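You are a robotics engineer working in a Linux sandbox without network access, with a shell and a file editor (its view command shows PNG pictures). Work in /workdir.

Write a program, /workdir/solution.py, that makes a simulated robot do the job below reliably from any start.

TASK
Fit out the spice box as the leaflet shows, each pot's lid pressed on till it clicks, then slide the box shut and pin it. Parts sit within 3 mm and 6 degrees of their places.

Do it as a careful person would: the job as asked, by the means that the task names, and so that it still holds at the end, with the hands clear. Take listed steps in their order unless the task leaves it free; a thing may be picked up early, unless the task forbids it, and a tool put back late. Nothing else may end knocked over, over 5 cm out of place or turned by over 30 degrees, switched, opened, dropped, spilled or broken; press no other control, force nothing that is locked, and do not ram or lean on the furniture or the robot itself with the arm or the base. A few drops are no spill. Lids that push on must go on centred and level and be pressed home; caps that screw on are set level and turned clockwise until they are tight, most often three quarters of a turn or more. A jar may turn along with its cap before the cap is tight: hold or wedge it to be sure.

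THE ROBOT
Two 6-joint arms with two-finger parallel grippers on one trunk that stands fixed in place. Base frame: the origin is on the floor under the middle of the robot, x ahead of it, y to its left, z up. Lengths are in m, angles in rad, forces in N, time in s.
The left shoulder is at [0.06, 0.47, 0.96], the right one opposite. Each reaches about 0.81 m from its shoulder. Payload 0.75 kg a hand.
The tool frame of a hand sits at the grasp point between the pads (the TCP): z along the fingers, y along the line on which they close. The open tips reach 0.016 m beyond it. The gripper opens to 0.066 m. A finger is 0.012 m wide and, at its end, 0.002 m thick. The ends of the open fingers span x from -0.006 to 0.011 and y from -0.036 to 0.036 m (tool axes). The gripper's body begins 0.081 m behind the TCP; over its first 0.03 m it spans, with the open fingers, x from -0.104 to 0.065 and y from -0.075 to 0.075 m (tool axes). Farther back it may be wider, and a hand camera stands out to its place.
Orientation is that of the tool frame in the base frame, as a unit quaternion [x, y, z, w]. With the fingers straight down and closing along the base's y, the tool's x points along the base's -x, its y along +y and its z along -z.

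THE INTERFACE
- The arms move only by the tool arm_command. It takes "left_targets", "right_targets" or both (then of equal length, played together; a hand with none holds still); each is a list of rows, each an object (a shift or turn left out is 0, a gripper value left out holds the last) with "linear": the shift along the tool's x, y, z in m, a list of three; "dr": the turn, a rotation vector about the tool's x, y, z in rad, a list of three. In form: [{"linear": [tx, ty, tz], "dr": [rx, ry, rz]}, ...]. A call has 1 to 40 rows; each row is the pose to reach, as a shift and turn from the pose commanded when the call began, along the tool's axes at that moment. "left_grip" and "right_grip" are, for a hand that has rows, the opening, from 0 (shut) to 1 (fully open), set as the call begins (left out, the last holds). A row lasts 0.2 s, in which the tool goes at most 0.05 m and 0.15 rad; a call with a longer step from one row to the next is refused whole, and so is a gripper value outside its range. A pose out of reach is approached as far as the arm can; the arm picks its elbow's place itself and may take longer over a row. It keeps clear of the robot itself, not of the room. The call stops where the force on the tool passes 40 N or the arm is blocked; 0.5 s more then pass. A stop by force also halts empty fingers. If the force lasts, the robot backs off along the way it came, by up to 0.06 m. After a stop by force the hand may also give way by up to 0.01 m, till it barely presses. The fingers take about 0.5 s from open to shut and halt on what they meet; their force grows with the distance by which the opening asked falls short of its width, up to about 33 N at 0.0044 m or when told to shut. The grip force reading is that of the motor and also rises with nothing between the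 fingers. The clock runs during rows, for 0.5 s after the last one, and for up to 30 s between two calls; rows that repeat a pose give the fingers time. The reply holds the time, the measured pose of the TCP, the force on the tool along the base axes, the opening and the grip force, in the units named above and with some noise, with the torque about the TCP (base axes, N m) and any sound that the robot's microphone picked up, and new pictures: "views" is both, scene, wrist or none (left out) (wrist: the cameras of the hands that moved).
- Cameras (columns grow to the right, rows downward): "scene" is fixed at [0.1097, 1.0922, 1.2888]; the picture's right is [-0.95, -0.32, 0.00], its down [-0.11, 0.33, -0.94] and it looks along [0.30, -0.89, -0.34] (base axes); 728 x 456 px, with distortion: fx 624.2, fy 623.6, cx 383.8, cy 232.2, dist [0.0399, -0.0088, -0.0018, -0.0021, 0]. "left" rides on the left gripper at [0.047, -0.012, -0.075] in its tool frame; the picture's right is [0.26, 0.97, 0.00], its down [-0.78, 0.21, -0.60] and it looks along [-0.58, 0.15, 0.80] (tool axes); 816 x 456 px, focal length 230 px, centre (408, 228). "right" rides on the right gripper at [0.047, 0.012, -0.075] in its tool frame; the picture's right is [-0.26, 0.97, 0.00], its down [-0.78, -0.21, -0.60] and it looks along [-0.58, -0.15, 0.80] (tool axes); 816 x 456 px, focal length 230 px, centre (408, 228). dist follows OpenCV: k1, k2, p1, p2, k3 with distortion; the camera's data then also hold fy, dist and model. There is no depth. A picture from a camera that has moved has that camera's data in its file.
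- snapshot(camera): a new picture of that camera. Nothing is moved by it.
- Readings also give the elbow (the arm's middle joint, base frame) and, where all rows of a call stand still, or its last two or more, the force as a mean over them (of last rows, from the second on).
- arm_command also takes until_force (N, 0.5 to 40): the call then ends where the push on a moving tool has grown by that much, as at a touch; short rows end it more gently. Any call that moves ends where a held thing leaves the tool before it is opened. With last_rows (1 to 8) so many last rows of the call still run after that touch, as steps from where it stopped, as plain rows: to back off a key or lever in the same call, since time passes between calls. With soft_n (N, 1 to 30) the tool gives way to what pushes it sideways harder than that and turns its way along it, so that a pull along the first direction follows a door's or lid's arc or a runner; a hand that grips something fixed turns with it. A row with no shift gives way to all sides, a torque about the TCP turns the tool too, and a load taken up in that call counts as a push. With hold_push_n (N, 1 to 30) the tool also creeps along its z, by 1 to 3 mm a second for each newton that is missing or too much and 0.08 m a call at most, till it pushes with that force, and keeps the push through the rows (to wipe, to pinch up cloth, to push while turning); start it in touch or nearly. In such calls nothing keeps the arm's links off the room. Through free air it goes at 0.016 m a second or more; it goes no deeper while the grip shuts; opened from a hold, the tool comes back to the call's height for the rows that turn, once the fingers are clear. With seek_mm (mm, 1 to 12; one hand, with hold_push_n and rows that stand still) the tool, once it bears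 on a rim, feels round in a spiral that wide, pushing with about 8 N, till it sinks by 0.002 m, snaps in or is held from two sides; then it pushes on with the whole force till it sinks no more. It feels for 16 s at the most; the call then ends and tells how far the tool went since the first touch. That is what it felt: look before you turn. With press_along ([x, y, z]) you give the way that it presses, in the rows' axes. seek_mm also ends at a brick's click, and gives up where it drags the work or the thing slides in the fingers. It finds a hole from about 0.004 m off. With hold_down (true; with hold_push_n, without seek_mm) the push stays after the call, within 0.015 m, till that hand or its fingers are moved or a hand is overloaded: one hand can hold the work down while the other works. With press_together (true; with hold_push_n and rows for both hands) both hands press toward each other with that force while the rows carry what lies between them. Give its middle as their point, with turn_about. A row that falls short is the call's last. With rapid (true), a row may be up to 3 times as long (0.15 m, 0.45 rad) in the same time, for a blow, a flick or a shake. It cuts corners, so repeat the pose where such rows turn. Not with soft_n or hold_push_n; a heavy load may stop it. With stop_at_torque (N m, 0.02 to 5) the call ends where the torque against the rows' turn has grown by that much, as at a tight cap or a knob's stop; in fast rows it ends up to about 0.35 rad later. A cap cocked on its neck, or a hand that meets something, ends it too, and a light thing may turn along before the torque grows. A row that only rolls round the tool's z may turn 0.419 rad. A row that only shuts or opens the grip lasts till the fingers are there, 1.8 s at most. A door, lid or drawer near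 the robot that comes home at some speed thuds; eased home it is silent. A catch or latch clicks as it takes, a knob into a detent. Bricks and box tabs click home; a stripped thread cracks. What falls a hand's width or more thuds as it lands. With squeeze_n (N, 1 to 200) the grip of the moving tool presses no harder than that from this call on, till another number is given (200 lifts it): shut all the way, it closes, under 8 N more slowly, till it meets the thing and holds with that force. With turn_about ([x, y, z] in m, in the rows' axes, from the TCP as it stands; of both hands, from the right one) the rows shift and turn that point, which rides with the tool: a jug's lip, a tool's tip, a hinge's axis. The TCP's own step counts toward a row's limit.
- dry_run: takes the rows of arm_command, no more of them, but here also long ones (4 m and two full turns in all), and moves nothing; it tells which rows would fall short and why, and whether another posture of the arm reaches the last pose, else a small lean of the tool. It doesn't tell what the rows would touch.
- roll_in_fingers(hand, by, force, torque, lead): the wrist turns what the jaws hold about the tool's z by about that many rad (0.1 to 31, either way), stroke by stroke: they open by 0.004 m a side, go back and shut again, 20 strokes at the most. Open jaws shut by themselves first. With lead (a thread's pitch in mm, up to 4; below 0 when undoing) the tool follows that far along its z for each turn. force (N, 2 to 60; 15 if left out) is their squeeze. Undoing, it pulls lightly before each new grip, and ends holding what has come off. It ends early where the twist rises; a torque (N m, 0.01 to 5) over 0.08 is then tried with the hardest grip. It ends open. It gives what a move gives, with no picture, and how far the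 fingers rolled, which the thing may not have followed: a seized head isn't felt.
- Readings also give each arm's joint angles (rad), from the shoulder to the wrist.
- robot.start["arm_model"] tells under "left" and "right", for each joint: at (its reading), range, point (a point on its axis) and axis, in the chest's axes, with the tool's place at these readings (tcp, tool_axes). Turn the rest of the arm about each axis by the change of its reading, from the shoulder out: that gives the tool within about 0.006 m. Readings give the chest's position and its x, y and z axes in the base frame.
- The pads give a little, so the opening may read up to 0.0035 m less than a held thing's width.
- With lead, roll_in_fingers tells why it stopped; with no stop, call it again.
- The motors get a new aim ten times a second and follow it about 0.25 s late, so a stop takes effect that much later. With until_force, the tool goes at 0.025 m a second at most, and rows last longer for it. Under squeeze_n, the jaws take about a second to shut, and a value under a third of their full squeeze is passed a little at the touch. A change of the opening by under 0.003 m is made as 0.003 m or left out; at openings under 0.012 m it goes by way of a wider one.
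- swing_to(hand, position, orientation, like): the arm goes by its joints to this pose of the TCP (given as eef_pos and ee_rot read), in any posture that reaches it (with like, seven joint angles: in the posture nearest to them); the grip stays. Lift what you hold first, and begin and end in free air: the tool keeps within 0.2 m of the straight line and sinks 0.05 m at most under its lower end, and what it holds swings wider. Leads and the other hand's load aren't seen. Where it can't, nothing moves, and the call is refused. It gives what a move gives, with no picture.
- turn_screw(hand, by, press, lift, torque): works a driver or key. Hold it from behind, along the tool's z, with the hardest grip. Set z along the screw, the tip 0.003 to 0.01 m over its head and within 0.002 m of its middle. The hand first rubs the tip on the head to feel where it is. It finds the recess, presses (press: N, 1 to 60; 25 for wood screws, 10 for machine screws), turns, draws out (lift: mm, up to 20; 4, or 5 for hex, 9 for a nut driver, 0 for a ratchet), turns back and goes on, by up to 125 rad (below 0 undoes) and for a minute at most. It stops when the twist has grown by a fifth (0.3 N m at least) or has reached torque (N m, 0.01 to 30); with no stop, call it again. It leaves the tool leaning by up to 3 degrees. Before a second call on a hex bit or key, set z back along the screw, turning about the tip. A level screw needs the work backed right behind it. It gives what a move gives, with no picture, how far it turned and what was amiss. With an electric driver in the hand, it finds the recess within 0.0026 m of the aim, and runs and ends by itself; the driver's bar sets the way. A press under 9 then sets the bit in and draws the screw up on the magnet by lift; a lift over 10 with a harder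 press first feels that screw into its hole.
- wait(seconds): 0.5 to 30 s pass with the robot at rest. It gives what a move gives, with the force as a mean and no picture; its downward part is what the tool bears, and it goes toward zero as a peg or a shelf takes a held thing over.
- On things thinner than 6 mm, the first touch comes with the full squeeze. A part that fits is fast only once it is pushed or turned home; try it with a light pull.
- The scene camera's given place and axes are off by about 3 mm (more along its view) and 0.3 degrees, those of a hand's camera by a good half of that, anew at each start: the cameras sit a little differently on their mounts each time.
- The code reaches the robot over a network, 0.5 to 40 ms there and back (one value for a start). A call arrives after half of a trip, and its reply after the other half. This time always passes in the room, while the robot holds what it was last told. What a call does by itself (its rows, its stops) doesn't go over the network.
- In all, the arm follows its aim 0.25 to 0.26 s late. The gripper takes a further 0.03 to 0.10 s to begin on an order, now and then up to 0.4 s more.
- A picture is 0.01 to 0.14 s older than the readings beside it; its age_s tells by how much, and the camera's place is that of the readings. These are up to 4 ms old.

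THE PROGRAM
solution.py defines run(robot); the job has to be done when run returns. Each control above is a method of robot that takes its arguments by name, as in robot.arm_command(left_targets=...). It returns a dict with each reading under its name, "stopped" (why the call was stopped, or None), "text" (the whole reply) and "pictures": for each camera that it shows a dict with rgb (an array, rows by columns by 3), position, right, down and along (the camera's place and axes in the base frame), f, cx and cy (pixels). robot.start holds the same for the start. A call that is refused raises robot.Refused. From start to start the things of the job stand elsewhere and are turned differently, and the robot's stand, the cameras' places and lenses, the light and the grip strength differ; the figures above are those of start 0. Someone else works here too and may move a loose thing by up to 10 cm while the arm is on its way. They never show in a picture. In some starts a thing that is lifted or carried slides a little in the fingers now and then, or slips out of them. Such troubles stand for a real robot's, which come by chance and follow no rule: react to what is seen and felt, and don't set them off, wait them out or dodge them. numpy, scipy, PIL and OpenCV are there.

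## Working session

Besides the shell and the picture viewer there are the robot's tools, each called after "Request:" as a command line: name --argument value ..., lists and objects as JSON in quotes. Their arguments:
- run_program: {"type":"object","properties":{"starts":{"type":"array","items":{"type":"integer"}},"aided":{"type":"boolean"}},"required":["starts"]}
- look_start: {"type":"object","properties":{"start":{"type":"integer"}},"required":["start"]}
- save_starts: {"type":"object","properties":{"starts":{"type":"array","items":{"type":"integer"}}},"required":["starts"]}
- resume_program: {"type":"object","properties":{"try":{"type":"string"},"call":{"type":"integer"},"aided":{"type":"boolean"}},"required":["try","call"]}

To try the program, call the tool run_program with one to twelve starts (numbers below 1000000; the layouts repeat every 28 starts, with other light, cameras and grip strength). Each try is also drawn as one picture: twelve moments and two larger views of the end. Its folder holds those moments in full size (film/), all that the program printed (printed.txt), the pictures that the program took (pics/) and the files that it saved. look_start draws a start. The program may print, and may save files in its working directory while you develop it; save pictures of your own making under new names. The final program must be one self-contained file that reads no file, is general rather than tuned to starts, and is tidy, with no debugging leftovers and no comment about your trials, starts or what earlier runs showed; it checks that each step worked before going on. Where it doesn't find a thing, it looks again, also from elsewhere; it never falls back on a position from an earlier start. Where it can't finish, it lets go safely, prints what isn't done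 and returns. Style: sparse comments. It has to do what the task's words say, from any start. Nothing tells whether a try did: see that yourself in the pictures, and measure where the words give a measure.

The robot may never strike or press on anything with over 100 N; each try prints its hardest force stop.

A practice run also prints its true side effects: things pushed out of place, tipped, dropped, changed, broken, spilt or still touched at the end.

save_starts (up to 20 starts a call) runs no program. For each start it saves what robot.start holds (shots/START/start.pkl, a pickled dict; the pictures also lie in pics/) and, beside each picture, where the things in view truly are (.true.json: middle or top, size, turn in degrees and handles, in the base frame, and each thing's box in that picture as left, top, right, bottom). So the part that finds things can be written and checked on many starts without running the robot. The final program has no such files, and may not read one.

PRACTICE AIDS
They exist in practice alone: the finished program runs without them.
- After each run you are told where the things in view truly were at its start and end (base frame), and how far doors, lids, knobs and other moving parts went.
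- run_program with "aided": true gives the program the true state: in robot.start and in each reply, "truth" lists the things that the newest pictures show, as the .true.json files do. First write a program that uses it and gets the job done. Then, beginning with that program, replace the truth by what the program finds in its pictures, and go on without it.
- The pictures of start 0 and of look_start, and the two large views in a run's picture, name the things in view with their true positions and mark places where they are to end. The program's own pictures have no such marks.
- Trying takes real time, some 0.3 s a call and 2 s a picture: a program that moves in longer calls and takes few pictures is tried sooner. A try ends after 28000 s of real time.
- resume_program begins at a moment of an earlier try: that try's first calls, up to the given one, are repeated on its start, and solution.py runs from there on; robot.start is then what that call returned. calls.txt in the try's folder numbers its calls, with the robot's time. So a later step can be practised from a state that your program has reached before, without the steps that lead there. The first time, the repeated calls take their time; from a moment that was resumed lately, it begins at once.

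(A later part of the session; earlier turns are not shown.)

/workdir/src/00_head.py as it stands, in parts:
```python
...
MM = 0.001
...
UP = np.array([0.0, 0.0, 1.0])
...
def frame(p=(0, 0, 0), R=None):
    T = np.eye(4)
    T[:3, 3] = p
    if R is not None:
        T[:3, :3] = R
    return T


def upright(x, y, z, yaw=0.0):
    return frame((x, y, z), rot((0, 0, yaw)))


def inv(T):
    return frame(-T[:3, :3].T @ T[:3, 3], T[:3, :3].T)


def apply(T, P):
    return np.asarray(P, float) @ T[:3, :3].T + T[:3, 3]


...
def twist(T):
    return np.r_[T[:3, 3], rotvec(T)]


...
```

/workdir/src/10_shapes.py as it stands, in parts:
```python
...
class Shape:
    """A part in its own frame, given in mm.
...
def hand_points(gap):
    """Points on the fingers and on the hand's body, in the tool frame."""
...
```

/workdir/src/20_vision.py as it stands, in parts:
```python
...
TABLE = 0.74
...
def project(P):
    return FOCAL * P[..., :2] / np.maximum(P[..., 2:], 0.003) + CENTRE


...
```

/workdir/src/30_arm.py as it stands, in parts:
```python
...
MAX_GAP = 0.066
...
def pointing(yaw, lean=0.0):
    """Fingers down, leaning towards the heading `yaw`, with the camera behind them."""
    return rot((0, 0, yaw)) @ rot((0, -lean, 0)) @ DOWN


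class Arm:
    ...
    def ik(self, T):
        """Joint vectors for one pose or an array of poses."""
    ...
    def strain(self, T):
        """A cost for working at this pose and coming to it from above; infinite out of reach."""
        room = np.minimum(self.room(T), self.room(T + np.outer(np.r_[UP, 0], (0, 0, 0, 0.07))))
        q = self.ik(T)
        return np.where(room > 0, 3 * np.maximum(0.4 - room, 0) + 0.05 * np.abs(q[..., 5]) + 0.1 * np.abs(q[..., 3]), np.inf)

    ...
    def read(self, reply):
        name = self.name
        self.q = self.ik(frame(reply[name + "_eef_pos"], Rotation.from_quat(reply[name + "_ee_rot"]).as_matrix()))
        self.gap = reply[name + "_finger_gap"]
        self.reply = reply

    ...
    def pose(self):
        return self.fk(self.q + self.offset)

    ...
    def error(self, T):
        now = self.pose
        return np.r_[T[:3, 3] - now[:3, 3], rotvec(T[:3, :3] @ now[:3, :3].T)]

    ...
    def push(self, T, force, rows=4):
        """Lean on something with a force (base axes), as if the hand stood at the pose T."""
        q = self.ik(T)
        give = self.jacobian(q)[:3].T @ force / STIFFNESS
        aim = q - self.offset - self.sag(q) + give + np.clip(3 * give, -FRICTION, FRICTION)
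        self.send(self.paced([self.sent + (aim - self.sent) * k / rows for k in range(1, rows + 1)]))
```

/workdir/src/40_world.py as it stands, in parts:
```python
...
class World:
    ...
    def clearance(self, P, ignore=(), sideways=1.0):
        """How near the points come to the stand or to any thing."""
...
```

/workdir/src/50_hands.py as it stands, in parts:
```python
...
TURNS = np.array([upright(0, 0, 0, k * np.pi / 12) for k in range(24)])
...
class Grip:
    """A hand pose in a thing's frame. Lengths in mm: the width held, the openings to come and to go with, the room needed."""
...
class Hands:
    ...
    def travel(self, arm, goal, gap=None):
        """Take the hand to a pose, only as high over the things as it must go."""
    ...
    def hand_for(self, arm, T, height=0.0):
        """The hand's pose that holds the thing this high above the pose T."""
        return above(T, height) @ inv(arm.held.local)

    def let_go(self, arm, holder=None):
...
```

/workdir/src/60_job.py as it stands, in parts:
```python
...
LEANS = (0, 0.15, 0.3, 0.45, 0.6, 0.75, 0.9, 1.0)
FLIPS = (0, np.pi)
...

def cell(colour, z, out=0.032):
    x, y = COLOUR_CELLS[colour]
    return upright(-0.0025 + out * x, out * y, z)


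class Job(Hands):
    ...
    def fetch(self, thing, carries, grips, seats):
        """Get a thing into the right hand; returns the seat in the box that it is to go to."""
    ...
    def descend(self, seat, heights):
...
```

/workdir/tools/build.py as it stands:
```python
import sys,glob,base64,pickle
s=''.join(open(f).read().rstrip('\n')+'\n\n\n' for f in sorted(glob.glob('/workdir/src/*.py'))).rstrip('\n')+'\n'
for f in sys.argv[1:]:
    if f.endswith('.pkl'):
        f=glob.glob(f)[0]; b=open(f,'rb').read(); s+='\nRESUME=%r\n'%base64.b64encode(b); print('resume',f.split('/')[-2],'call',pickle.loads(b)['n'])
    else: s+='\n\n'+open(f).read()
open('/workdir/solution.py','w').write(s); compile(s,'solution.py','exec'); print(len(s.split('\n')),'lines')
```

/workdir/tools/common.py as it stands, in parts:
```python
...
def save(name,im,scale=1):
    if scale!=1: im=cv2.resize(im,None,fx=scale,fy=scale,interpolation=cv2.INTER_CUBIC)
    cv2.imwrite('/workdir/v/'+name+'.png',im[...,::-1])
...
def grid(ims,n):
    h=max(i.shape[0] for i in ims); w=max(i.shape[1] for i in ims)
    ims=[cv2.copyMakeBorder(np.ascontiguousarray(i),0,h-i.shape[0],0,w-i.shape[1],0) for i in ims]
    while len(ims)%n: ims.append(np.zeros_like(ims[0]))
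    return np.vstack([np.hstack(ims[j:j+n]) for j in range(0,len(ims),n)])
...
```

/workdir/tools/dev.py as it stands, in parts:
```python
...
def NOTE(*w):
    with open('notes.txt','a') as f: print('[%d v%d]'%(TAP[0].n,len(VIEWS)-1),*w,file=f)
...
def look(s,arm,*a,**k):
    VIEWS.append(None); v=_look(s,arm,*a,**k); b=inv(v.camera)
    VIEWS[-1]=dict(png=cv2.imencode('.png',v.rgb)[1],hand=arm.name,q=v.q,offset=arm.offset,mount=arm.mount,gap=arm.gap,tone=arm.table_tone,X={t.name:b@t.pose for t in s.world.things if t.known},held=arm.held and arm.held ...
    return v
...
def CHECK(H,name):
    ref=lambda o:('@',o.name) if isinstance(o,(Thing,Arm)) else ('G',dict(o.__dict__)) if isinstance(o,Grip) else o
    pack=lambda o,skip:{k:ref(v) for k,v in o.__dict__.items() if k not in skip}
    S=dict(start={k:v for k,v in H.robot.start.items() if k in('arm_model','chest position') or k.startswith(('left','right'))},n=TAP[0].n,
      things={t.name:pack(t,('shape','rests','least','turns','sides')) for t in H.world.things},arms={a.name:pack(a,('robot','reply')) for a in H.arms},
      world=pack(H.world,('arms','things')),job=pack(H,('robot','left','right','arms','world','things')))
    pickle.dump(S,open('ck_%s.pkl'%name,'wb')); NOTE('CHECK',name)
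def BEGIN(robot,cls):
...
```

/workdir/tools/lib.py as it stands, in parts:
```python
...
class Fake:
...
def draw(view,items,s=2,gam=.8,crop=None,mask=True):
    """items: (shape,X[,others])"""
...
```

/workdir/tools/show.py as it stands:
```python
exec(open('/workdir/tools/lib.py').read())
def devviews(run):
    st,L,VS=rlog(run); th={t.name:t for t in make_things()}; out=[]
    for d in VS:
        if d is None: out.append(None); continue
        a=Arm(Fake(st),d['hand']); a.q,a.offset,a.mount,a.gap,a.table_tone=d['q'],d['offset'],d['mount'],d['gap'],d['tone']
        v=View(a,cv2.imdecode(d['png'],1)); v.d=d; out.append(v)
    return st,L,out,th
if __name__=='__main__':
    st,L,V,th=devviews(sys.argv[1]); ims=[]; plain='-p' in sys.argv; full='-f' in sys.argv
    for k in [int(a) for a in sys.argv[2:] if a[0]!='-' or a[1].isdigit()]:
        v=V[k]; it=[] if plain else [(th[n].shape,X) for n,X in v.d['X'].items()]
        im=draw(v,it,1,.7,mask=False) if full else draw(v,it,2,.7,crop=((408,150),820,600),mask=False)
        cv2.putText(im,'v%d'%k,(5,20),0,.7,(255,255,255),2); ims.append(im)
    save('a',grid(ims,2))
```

View /workdir/v/a.png

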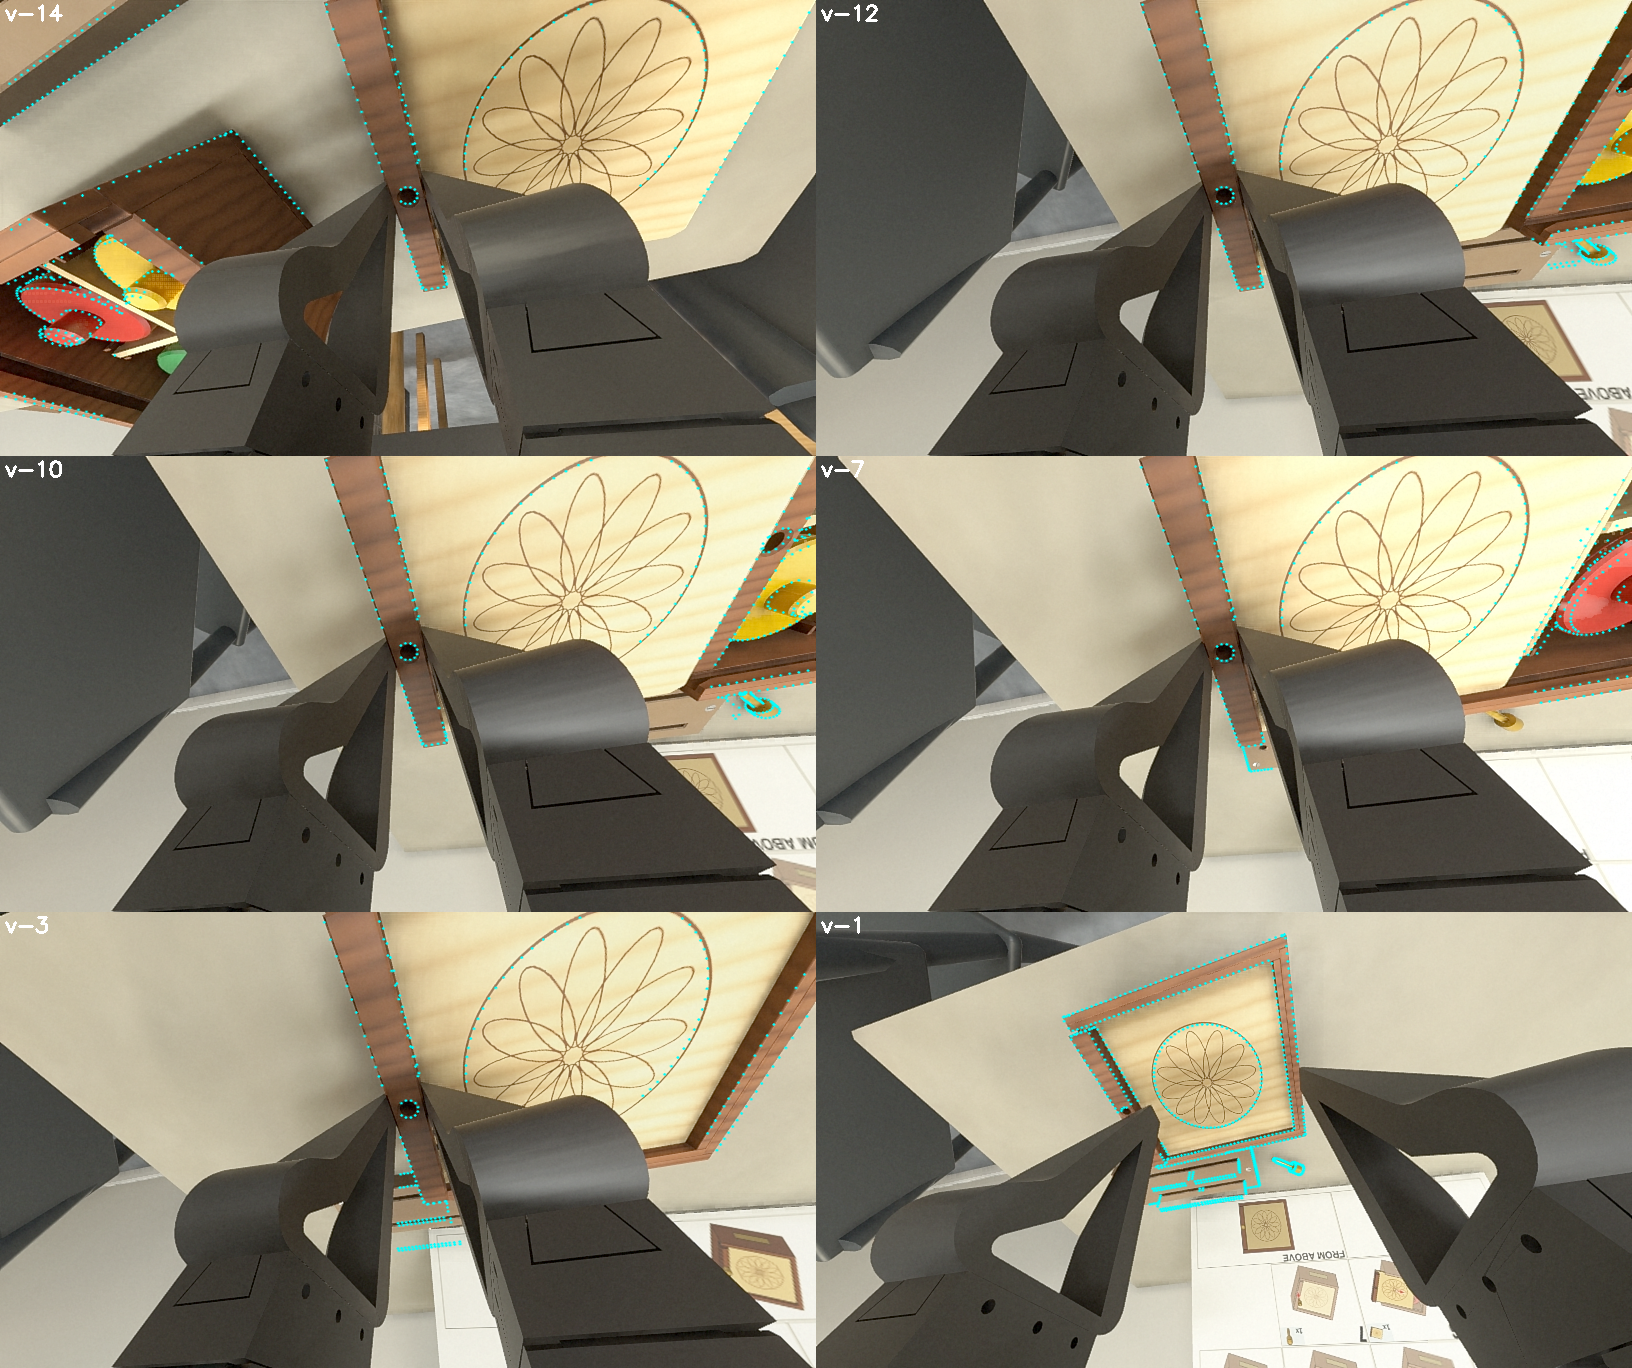

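```bash
cd /workdir && export OMP_NUM_THREADS=1 OPENBLAS_NUM_THREADS=1 && python3 - <<'E'
p='src/60_job.py'; s=open(p).read()
s=s.replace('''def cell(''','''def pin_grips(rest, leans, flips):
    return [Grip((15.5, 0, 8.3), flip, lean, 14, 28, 22, rest=rest) for lean in leans for flip in flips]


def cell(''')
open(p,'w').write(s)
E
cat > exp.py <<'E'
@tapped
def run(robot):
    H=BEGIN(robot,Job); T=H.things; w=H.world; R=H.right; rack=T['rack']; box=T['box']; pin=T['pin']
    seat=H.fetch(pin,pin_grips(pin.rests[0],LEANS,FLIPS),pin_grips(pin.rests[0],(-.6,),(0,)),upright(.0665,0,.0445)@TURNS)
    CHECK(H,'held')
    H.descend(seat,(.05,.036,.033,.025,.015,.002))
    G=H.hand_for(R,box.pose@seat)
    for f in (4,8,14,20):
        R.push(G,-f*UP); NOTE('push',f,R.error(G)*1000,R.reply['right_force'],R.heard)
    H.look(R); NOTE('rel',twist(inv(box.pose@seat)@pin.pose)*1000)
    R.push(G,0*UP)
    H.let_go(R,box); H.look(R)
    H.travel(R,frame((.44,-.22,.9),pointing(0))); H.look(R,gap=MAX_GAP)
E
python3 tools/build.py tools/dev.py exp.py 'runs/014_start30/ck_shut.pkl'
```

```text
resume 014_start30 call 554
1336 lines
```

Request:
resume_program --try "014_start30" --call 554 --aided true

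```text
start 30: the program ran to its end; ended at 957 s after 0 calls; force stops 0; side effects: none; picture: runs/015_start30/film.png
truly, at the start (base frame, m): spice box middle [0.458, -0.243, 0.774], turned -88.0 degrees; slotted divider middle [0.585, -0.3, 0.765], turned -90.0 degrees; slotted divider middle [0.625, -0.3, 0.765], turned -90.0 degrees; red spice pot middle [0.447, -0.059, 0.756], turned 107.0 degrees; yellow spice pot middle [0.481, 0.109, 0.756], turned -74.0 degrees; green spice pot middle [0.537, 0.002, 0.756], turned 176.0 degrees; blue spice pot middle [0.4, 0.053, 0.756], turned 136.0 degrees; sliding lid middle [0.481, -0.443, 0.749], turned 84.0 degrees; locking pin middle [0.619, -0.178, 0.747], turned 140.0 degrees; red pot lid middle [0.57, 0.222, 0.751], turned 155.0 degrees; yellow pot lid middle [0.429, 0.264, 0.751], turned -41.0 degrees; green pot lid middle [0.699, 0.26, 0.751], turned -56.0 degrees; blue pot lid middle [0.553, 0.309, 0.751], turned 88.0 degrees
truly, at the end (base frame, m): spice box middle [0.453, -0.099, 0.774], turned -88.0 degrees; slotted divider middle [0.453, -0.096, 0.765], turned -88.0 degrees; slotted divider middle [0.453, -0.096, 0.765], turned 2.0 degrees; red spice pot middle [0.483, -0.065, 0.762], turned 107.0 degrees; yellow spice pot middle [0.488, -0.129, 0.762], turned 158.0 degrees; sliding lid middle [0.461, -0.243, 0.749], turned -88.0 degrees; locking pin middle [0.619, -0.178, 0.747], turned 140.0 degrees; red pot lid middle [0.483, -0.065, 0.783], turned 78.0 degrees; yellow pot lid middle [0.488, -0.129, 0.783], turned 18.0 degrees; green pot lid middle [0.416, -0.064, 0.783], turned -142.0 degrees; blue pot lid middle [0.422, -0.131, 0.783], turned 33.0 degrees;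 leaflet middle [0.778, -0.13, 0.873], turned -96.0 degrees
line 1324, in run
    seat=H.fetch(pin,pin_grips(pin.rests[0],LEANS,FLIPS),pin_grips(pin.rests[0],(-.6,),(0,)),upright(.0665,0,.0445)@TURNS)
  File "solution.py", line 1228, in fetch
    self.bring(thing, carries, grips)
    ~~~~~~~~~~^^^^^^^^^^^^^^^^^^^^^^^
  File "solution.py", line 1218, in bring
    raise Trouble(f"the {thing.name} is out of reach")
<run_path>.Trouble: the pin is out of reach
```

```bash
cd /workdir && export OMP_NUM_THREADS=1 OPENBLAS_NUM_THREADS=1 && cat > tools/off.py <<'E'
exec(open('/workdir/tools/lib.py').read()); exec(open('/workdir/tools/dev.py').read())
import base64
NOTE=print; Hands.note=lambda s,*w:print(*w)
def restore(f):
    global RESUME
    RESUME=base64.b64encode(open(glob.glob('/workdir/runs/'+f)[0],'rb').read()); return BEGIN(Fake(None),Job)
E
cat > /tmp/d.py <<'E'
exec(open('/workdir/tools/off.py').read())
H=restore('014*/ck_shut.pkl'); T=H.things; pin=T['pin']; R=H.right; print(pin.place, R.low,R.high)
G=pin_grips(pin.rests[0],LEANS,FLIPS)
for g in G:
    P=pin.pose@g.tool; Q=apply(P,hand_points(g.opening)); print('%.2f'%g.cost,R.strain(P),R.ik(P),H.world.clearance(Q,[pin])*1000,(Q[:,2].min()-TABLE)*1000)
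g=pin_grips(pin.rests[0],(-.6,),(0,))[0]
print(R.strain(upright(.45,-.4,TABLE)@TURNS@pin.rests[0]@g.tool))
print(R.strain(T['box'].pose@upright(.0665,0,.0445)@TURNS@g.tool))
print(R.ik(T['box'].pose@upright(.0665,0,.0445)@TURNS@g.tool))
E
python3 /tmp/d.py; diff <(head -554 runs/014_start30/calls.txt) runs/015_start30/calls.txt | head -5
```

```text
[ 0.6 -0.2  0.9] [-3.  -1.7  0.5 -3.   0.3 -3. ] [3.  1.1 3.  3.  2.1 3. ]
0.00 inf [ 0.5  1.4  0.2 -0.   1.6 -0.4] -24.480147385608 5.299999999999971
0.00 inf [ 0.5  1.4  0.2 -0.   1.6  2.8] -1.6073069595084477 5.299999999999971
0.15 inf [ 0.5  1.4  0.2  0.1  1.4 -0.4] -10.234202228709906 4.586496103823889
0.15 inf [ 0.5  1.4  0.2 -0.1  1.7  2.8] -12.753762023438734 4.586496103823889
0.30 inf [ 0.5  1.2  0.7  0.1  1.  -0.5] 3.9957885730538893 3.956389499316426
0.30 inf [ 0.5  1.4  0.2 -0.1  1.8  2.8] -23.85958756136231 3.956389499316426
0.45 1.0005379704258763 [ 0.4  1.   1.   0.3  0.8 -0.6] -3.5592413804115264 3.4238310223858592
0.45 inf [ 0.5  1.4  0.2 -0.2  2.   2.8] -35.41217239431685 3.4238310223858592
0.60 0.8422357656678714 [ 0.4  1.   1.2  0.5  0.5 -0.8] -3.7777047352101354 3.000780788295798
0.60 inf [ 0.5  1.4  0.2 -0.2  2.1  2.8] -49.09862310995188 3.000780788295798
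0.75 1.1268879675112364 [ 0.4  0.9  1.3  1.   0.4 -1.3] -5.409604922802819 2.6967395932618876
0.75 inf [ 0.6  1.4  0.2 -0.3  2.2  2.8] -62.58438977567896 2.6967395932618876
0.90 1.230618995124118 [ 0.4  0.9  1.4  1.6  0.4 -2. ] -9.378628747455874 2.5185355470506154
0.90 inf [ 0.6  1.5  0.2 -0.3  2.3  2.7] -78.49728831510645 2.5185355470506154
1.00 1.1483283087417693 [ 0.4  1.   1.4  2.   0.5 -2.3] -8.594107046977463 2.471738158356107
1.00 inf [ 0.6  1.5  0.2 -0.4  2.4  2.7] -88.32945384520913 2.471738158356107
[0.7 0.8 0.7 0.6 0.5 0.3 0.1 0.1 0.1 0.3 0.8 1.3 inf inf inf 0.9 0.5 0.1 0.1 0.1 0.2 0.4 0.6 0.7]
[0.6 0.3 0.2 0.2 0.3 0.5 1.2 inf inf 0.9 0.3 0.3 0.2 0.2 0.4 0.7 1.3 inf inf inf inf inf inf 1.1]
[[ 0.7  0.9  1.3 -0.7  1.7  2.4]
 [ 0.8  0.8  1.5 -0.8  1.5  2.4]
 [ 0.8  0.6  1.7 -1.   1.3  2.4]
 [ 0.8  0.6  1.9 -1.2  1.1  2.4]
 [ 0.8  0.5  2.1 -1.5  0.9  2.5]
 [ 0.7  0.4  2.3 -1.8  0.8  2.6]
 [ 0.6  0.3  2.4 -2.3  0.7  2.8]
 [ 0.4  0.3  2.5 -2.9  0.6  3.1]
 [ 0.3  0.3  2.5  2.7  0.6 -3. ]
 [ 0.1  0.4  2.4  2.2  0.7 -2.7]
 [ 0.   0.4  2.2  1.7  0.8 -2.5]
 [-0.   0.5  2.1  1.4  1.  -2.4]
 [-0.   0.6  1.9  1.1  1.2 -2.4]
 [-0.   0.7  1.7  0.9  1.4 -2.4]
 [ 0.   0.8  1.4  0.8  1.6 -2.4]
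 [ 0.1  0.9  1.2  0.7  1.8 -2.4]
 [ 0.1  1.   1.   0.6  2.  -2.5]
 [ 0.2  1.1  0.8  0.4  2.1 -2.6]
 [ 0.3  1.2  0.5  0.3  2.3 -2.8]
 [ 0.4  1.3  0.3  0.1  2.5 -3. ]
 [ 0.4  1.3  0.4 -0.2  2.4  3. ]
 [ 0.5  1.2  0.6 -0.3  2.3  2.7]
 [ 0.6  1.1  0.8 -0.5  2.1  2.6]
 [ 0.6  1.   1.1 -0.6  1.9  2.5]]
501,523c501,523
< 501 879.9 s arm_command
< 502 880.6 s arm_command
< 503 881.9 s arm_command
< 504 882.6 s arm_command
```

View /workdir/runs/015_start30/film.png

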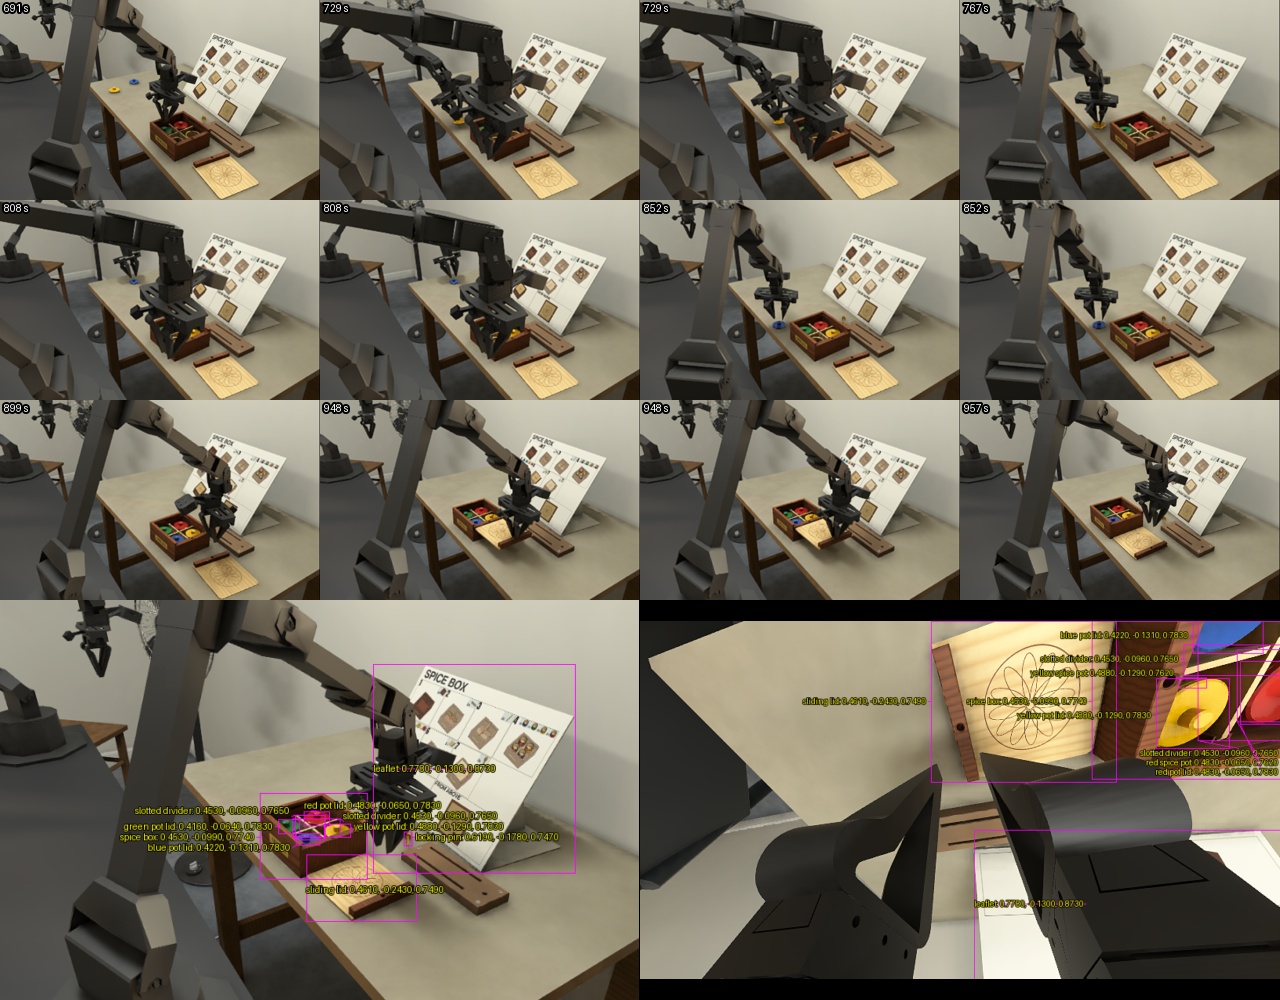

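```bash
cd /workdir && export OMP_NUM_THREADS=1 OPENBLAS_NUM_THREADS=1 && cat > /tmp/m.py <<'E'
exec(open('/workdir/tools/show.py').read().split("if __name__")[0])
ims=[]
for run,k,n,p in [('010',24,'box',(70,64,60)),('010',26,'box',(70,64,60)),('014',27,'box',(70,64,60)),('014',26,'box',(70,64,60)),('014',25,'box',(70,64,60)),('014',30,'box',(70,64,60))]:
    st,L,V,th=devviews(run); v=V[k]; X=v.d['X'][n]; c=project(apply(X,np.array(p)*MM))
    G=[((x,y,z),(x+.1,y,z)) for x in (73.6,65.6) for y in (62,66) for z in (55.8,57,62.6,66.5,68.7)]
    im=draw(v,[(Shape(G),X)],6,.55,crop=(c,620,520),mask=False); ims.append(im)
save('a',grid(ims,3))
E
python3 /tmp/m.py
```

```text
(no output)
```

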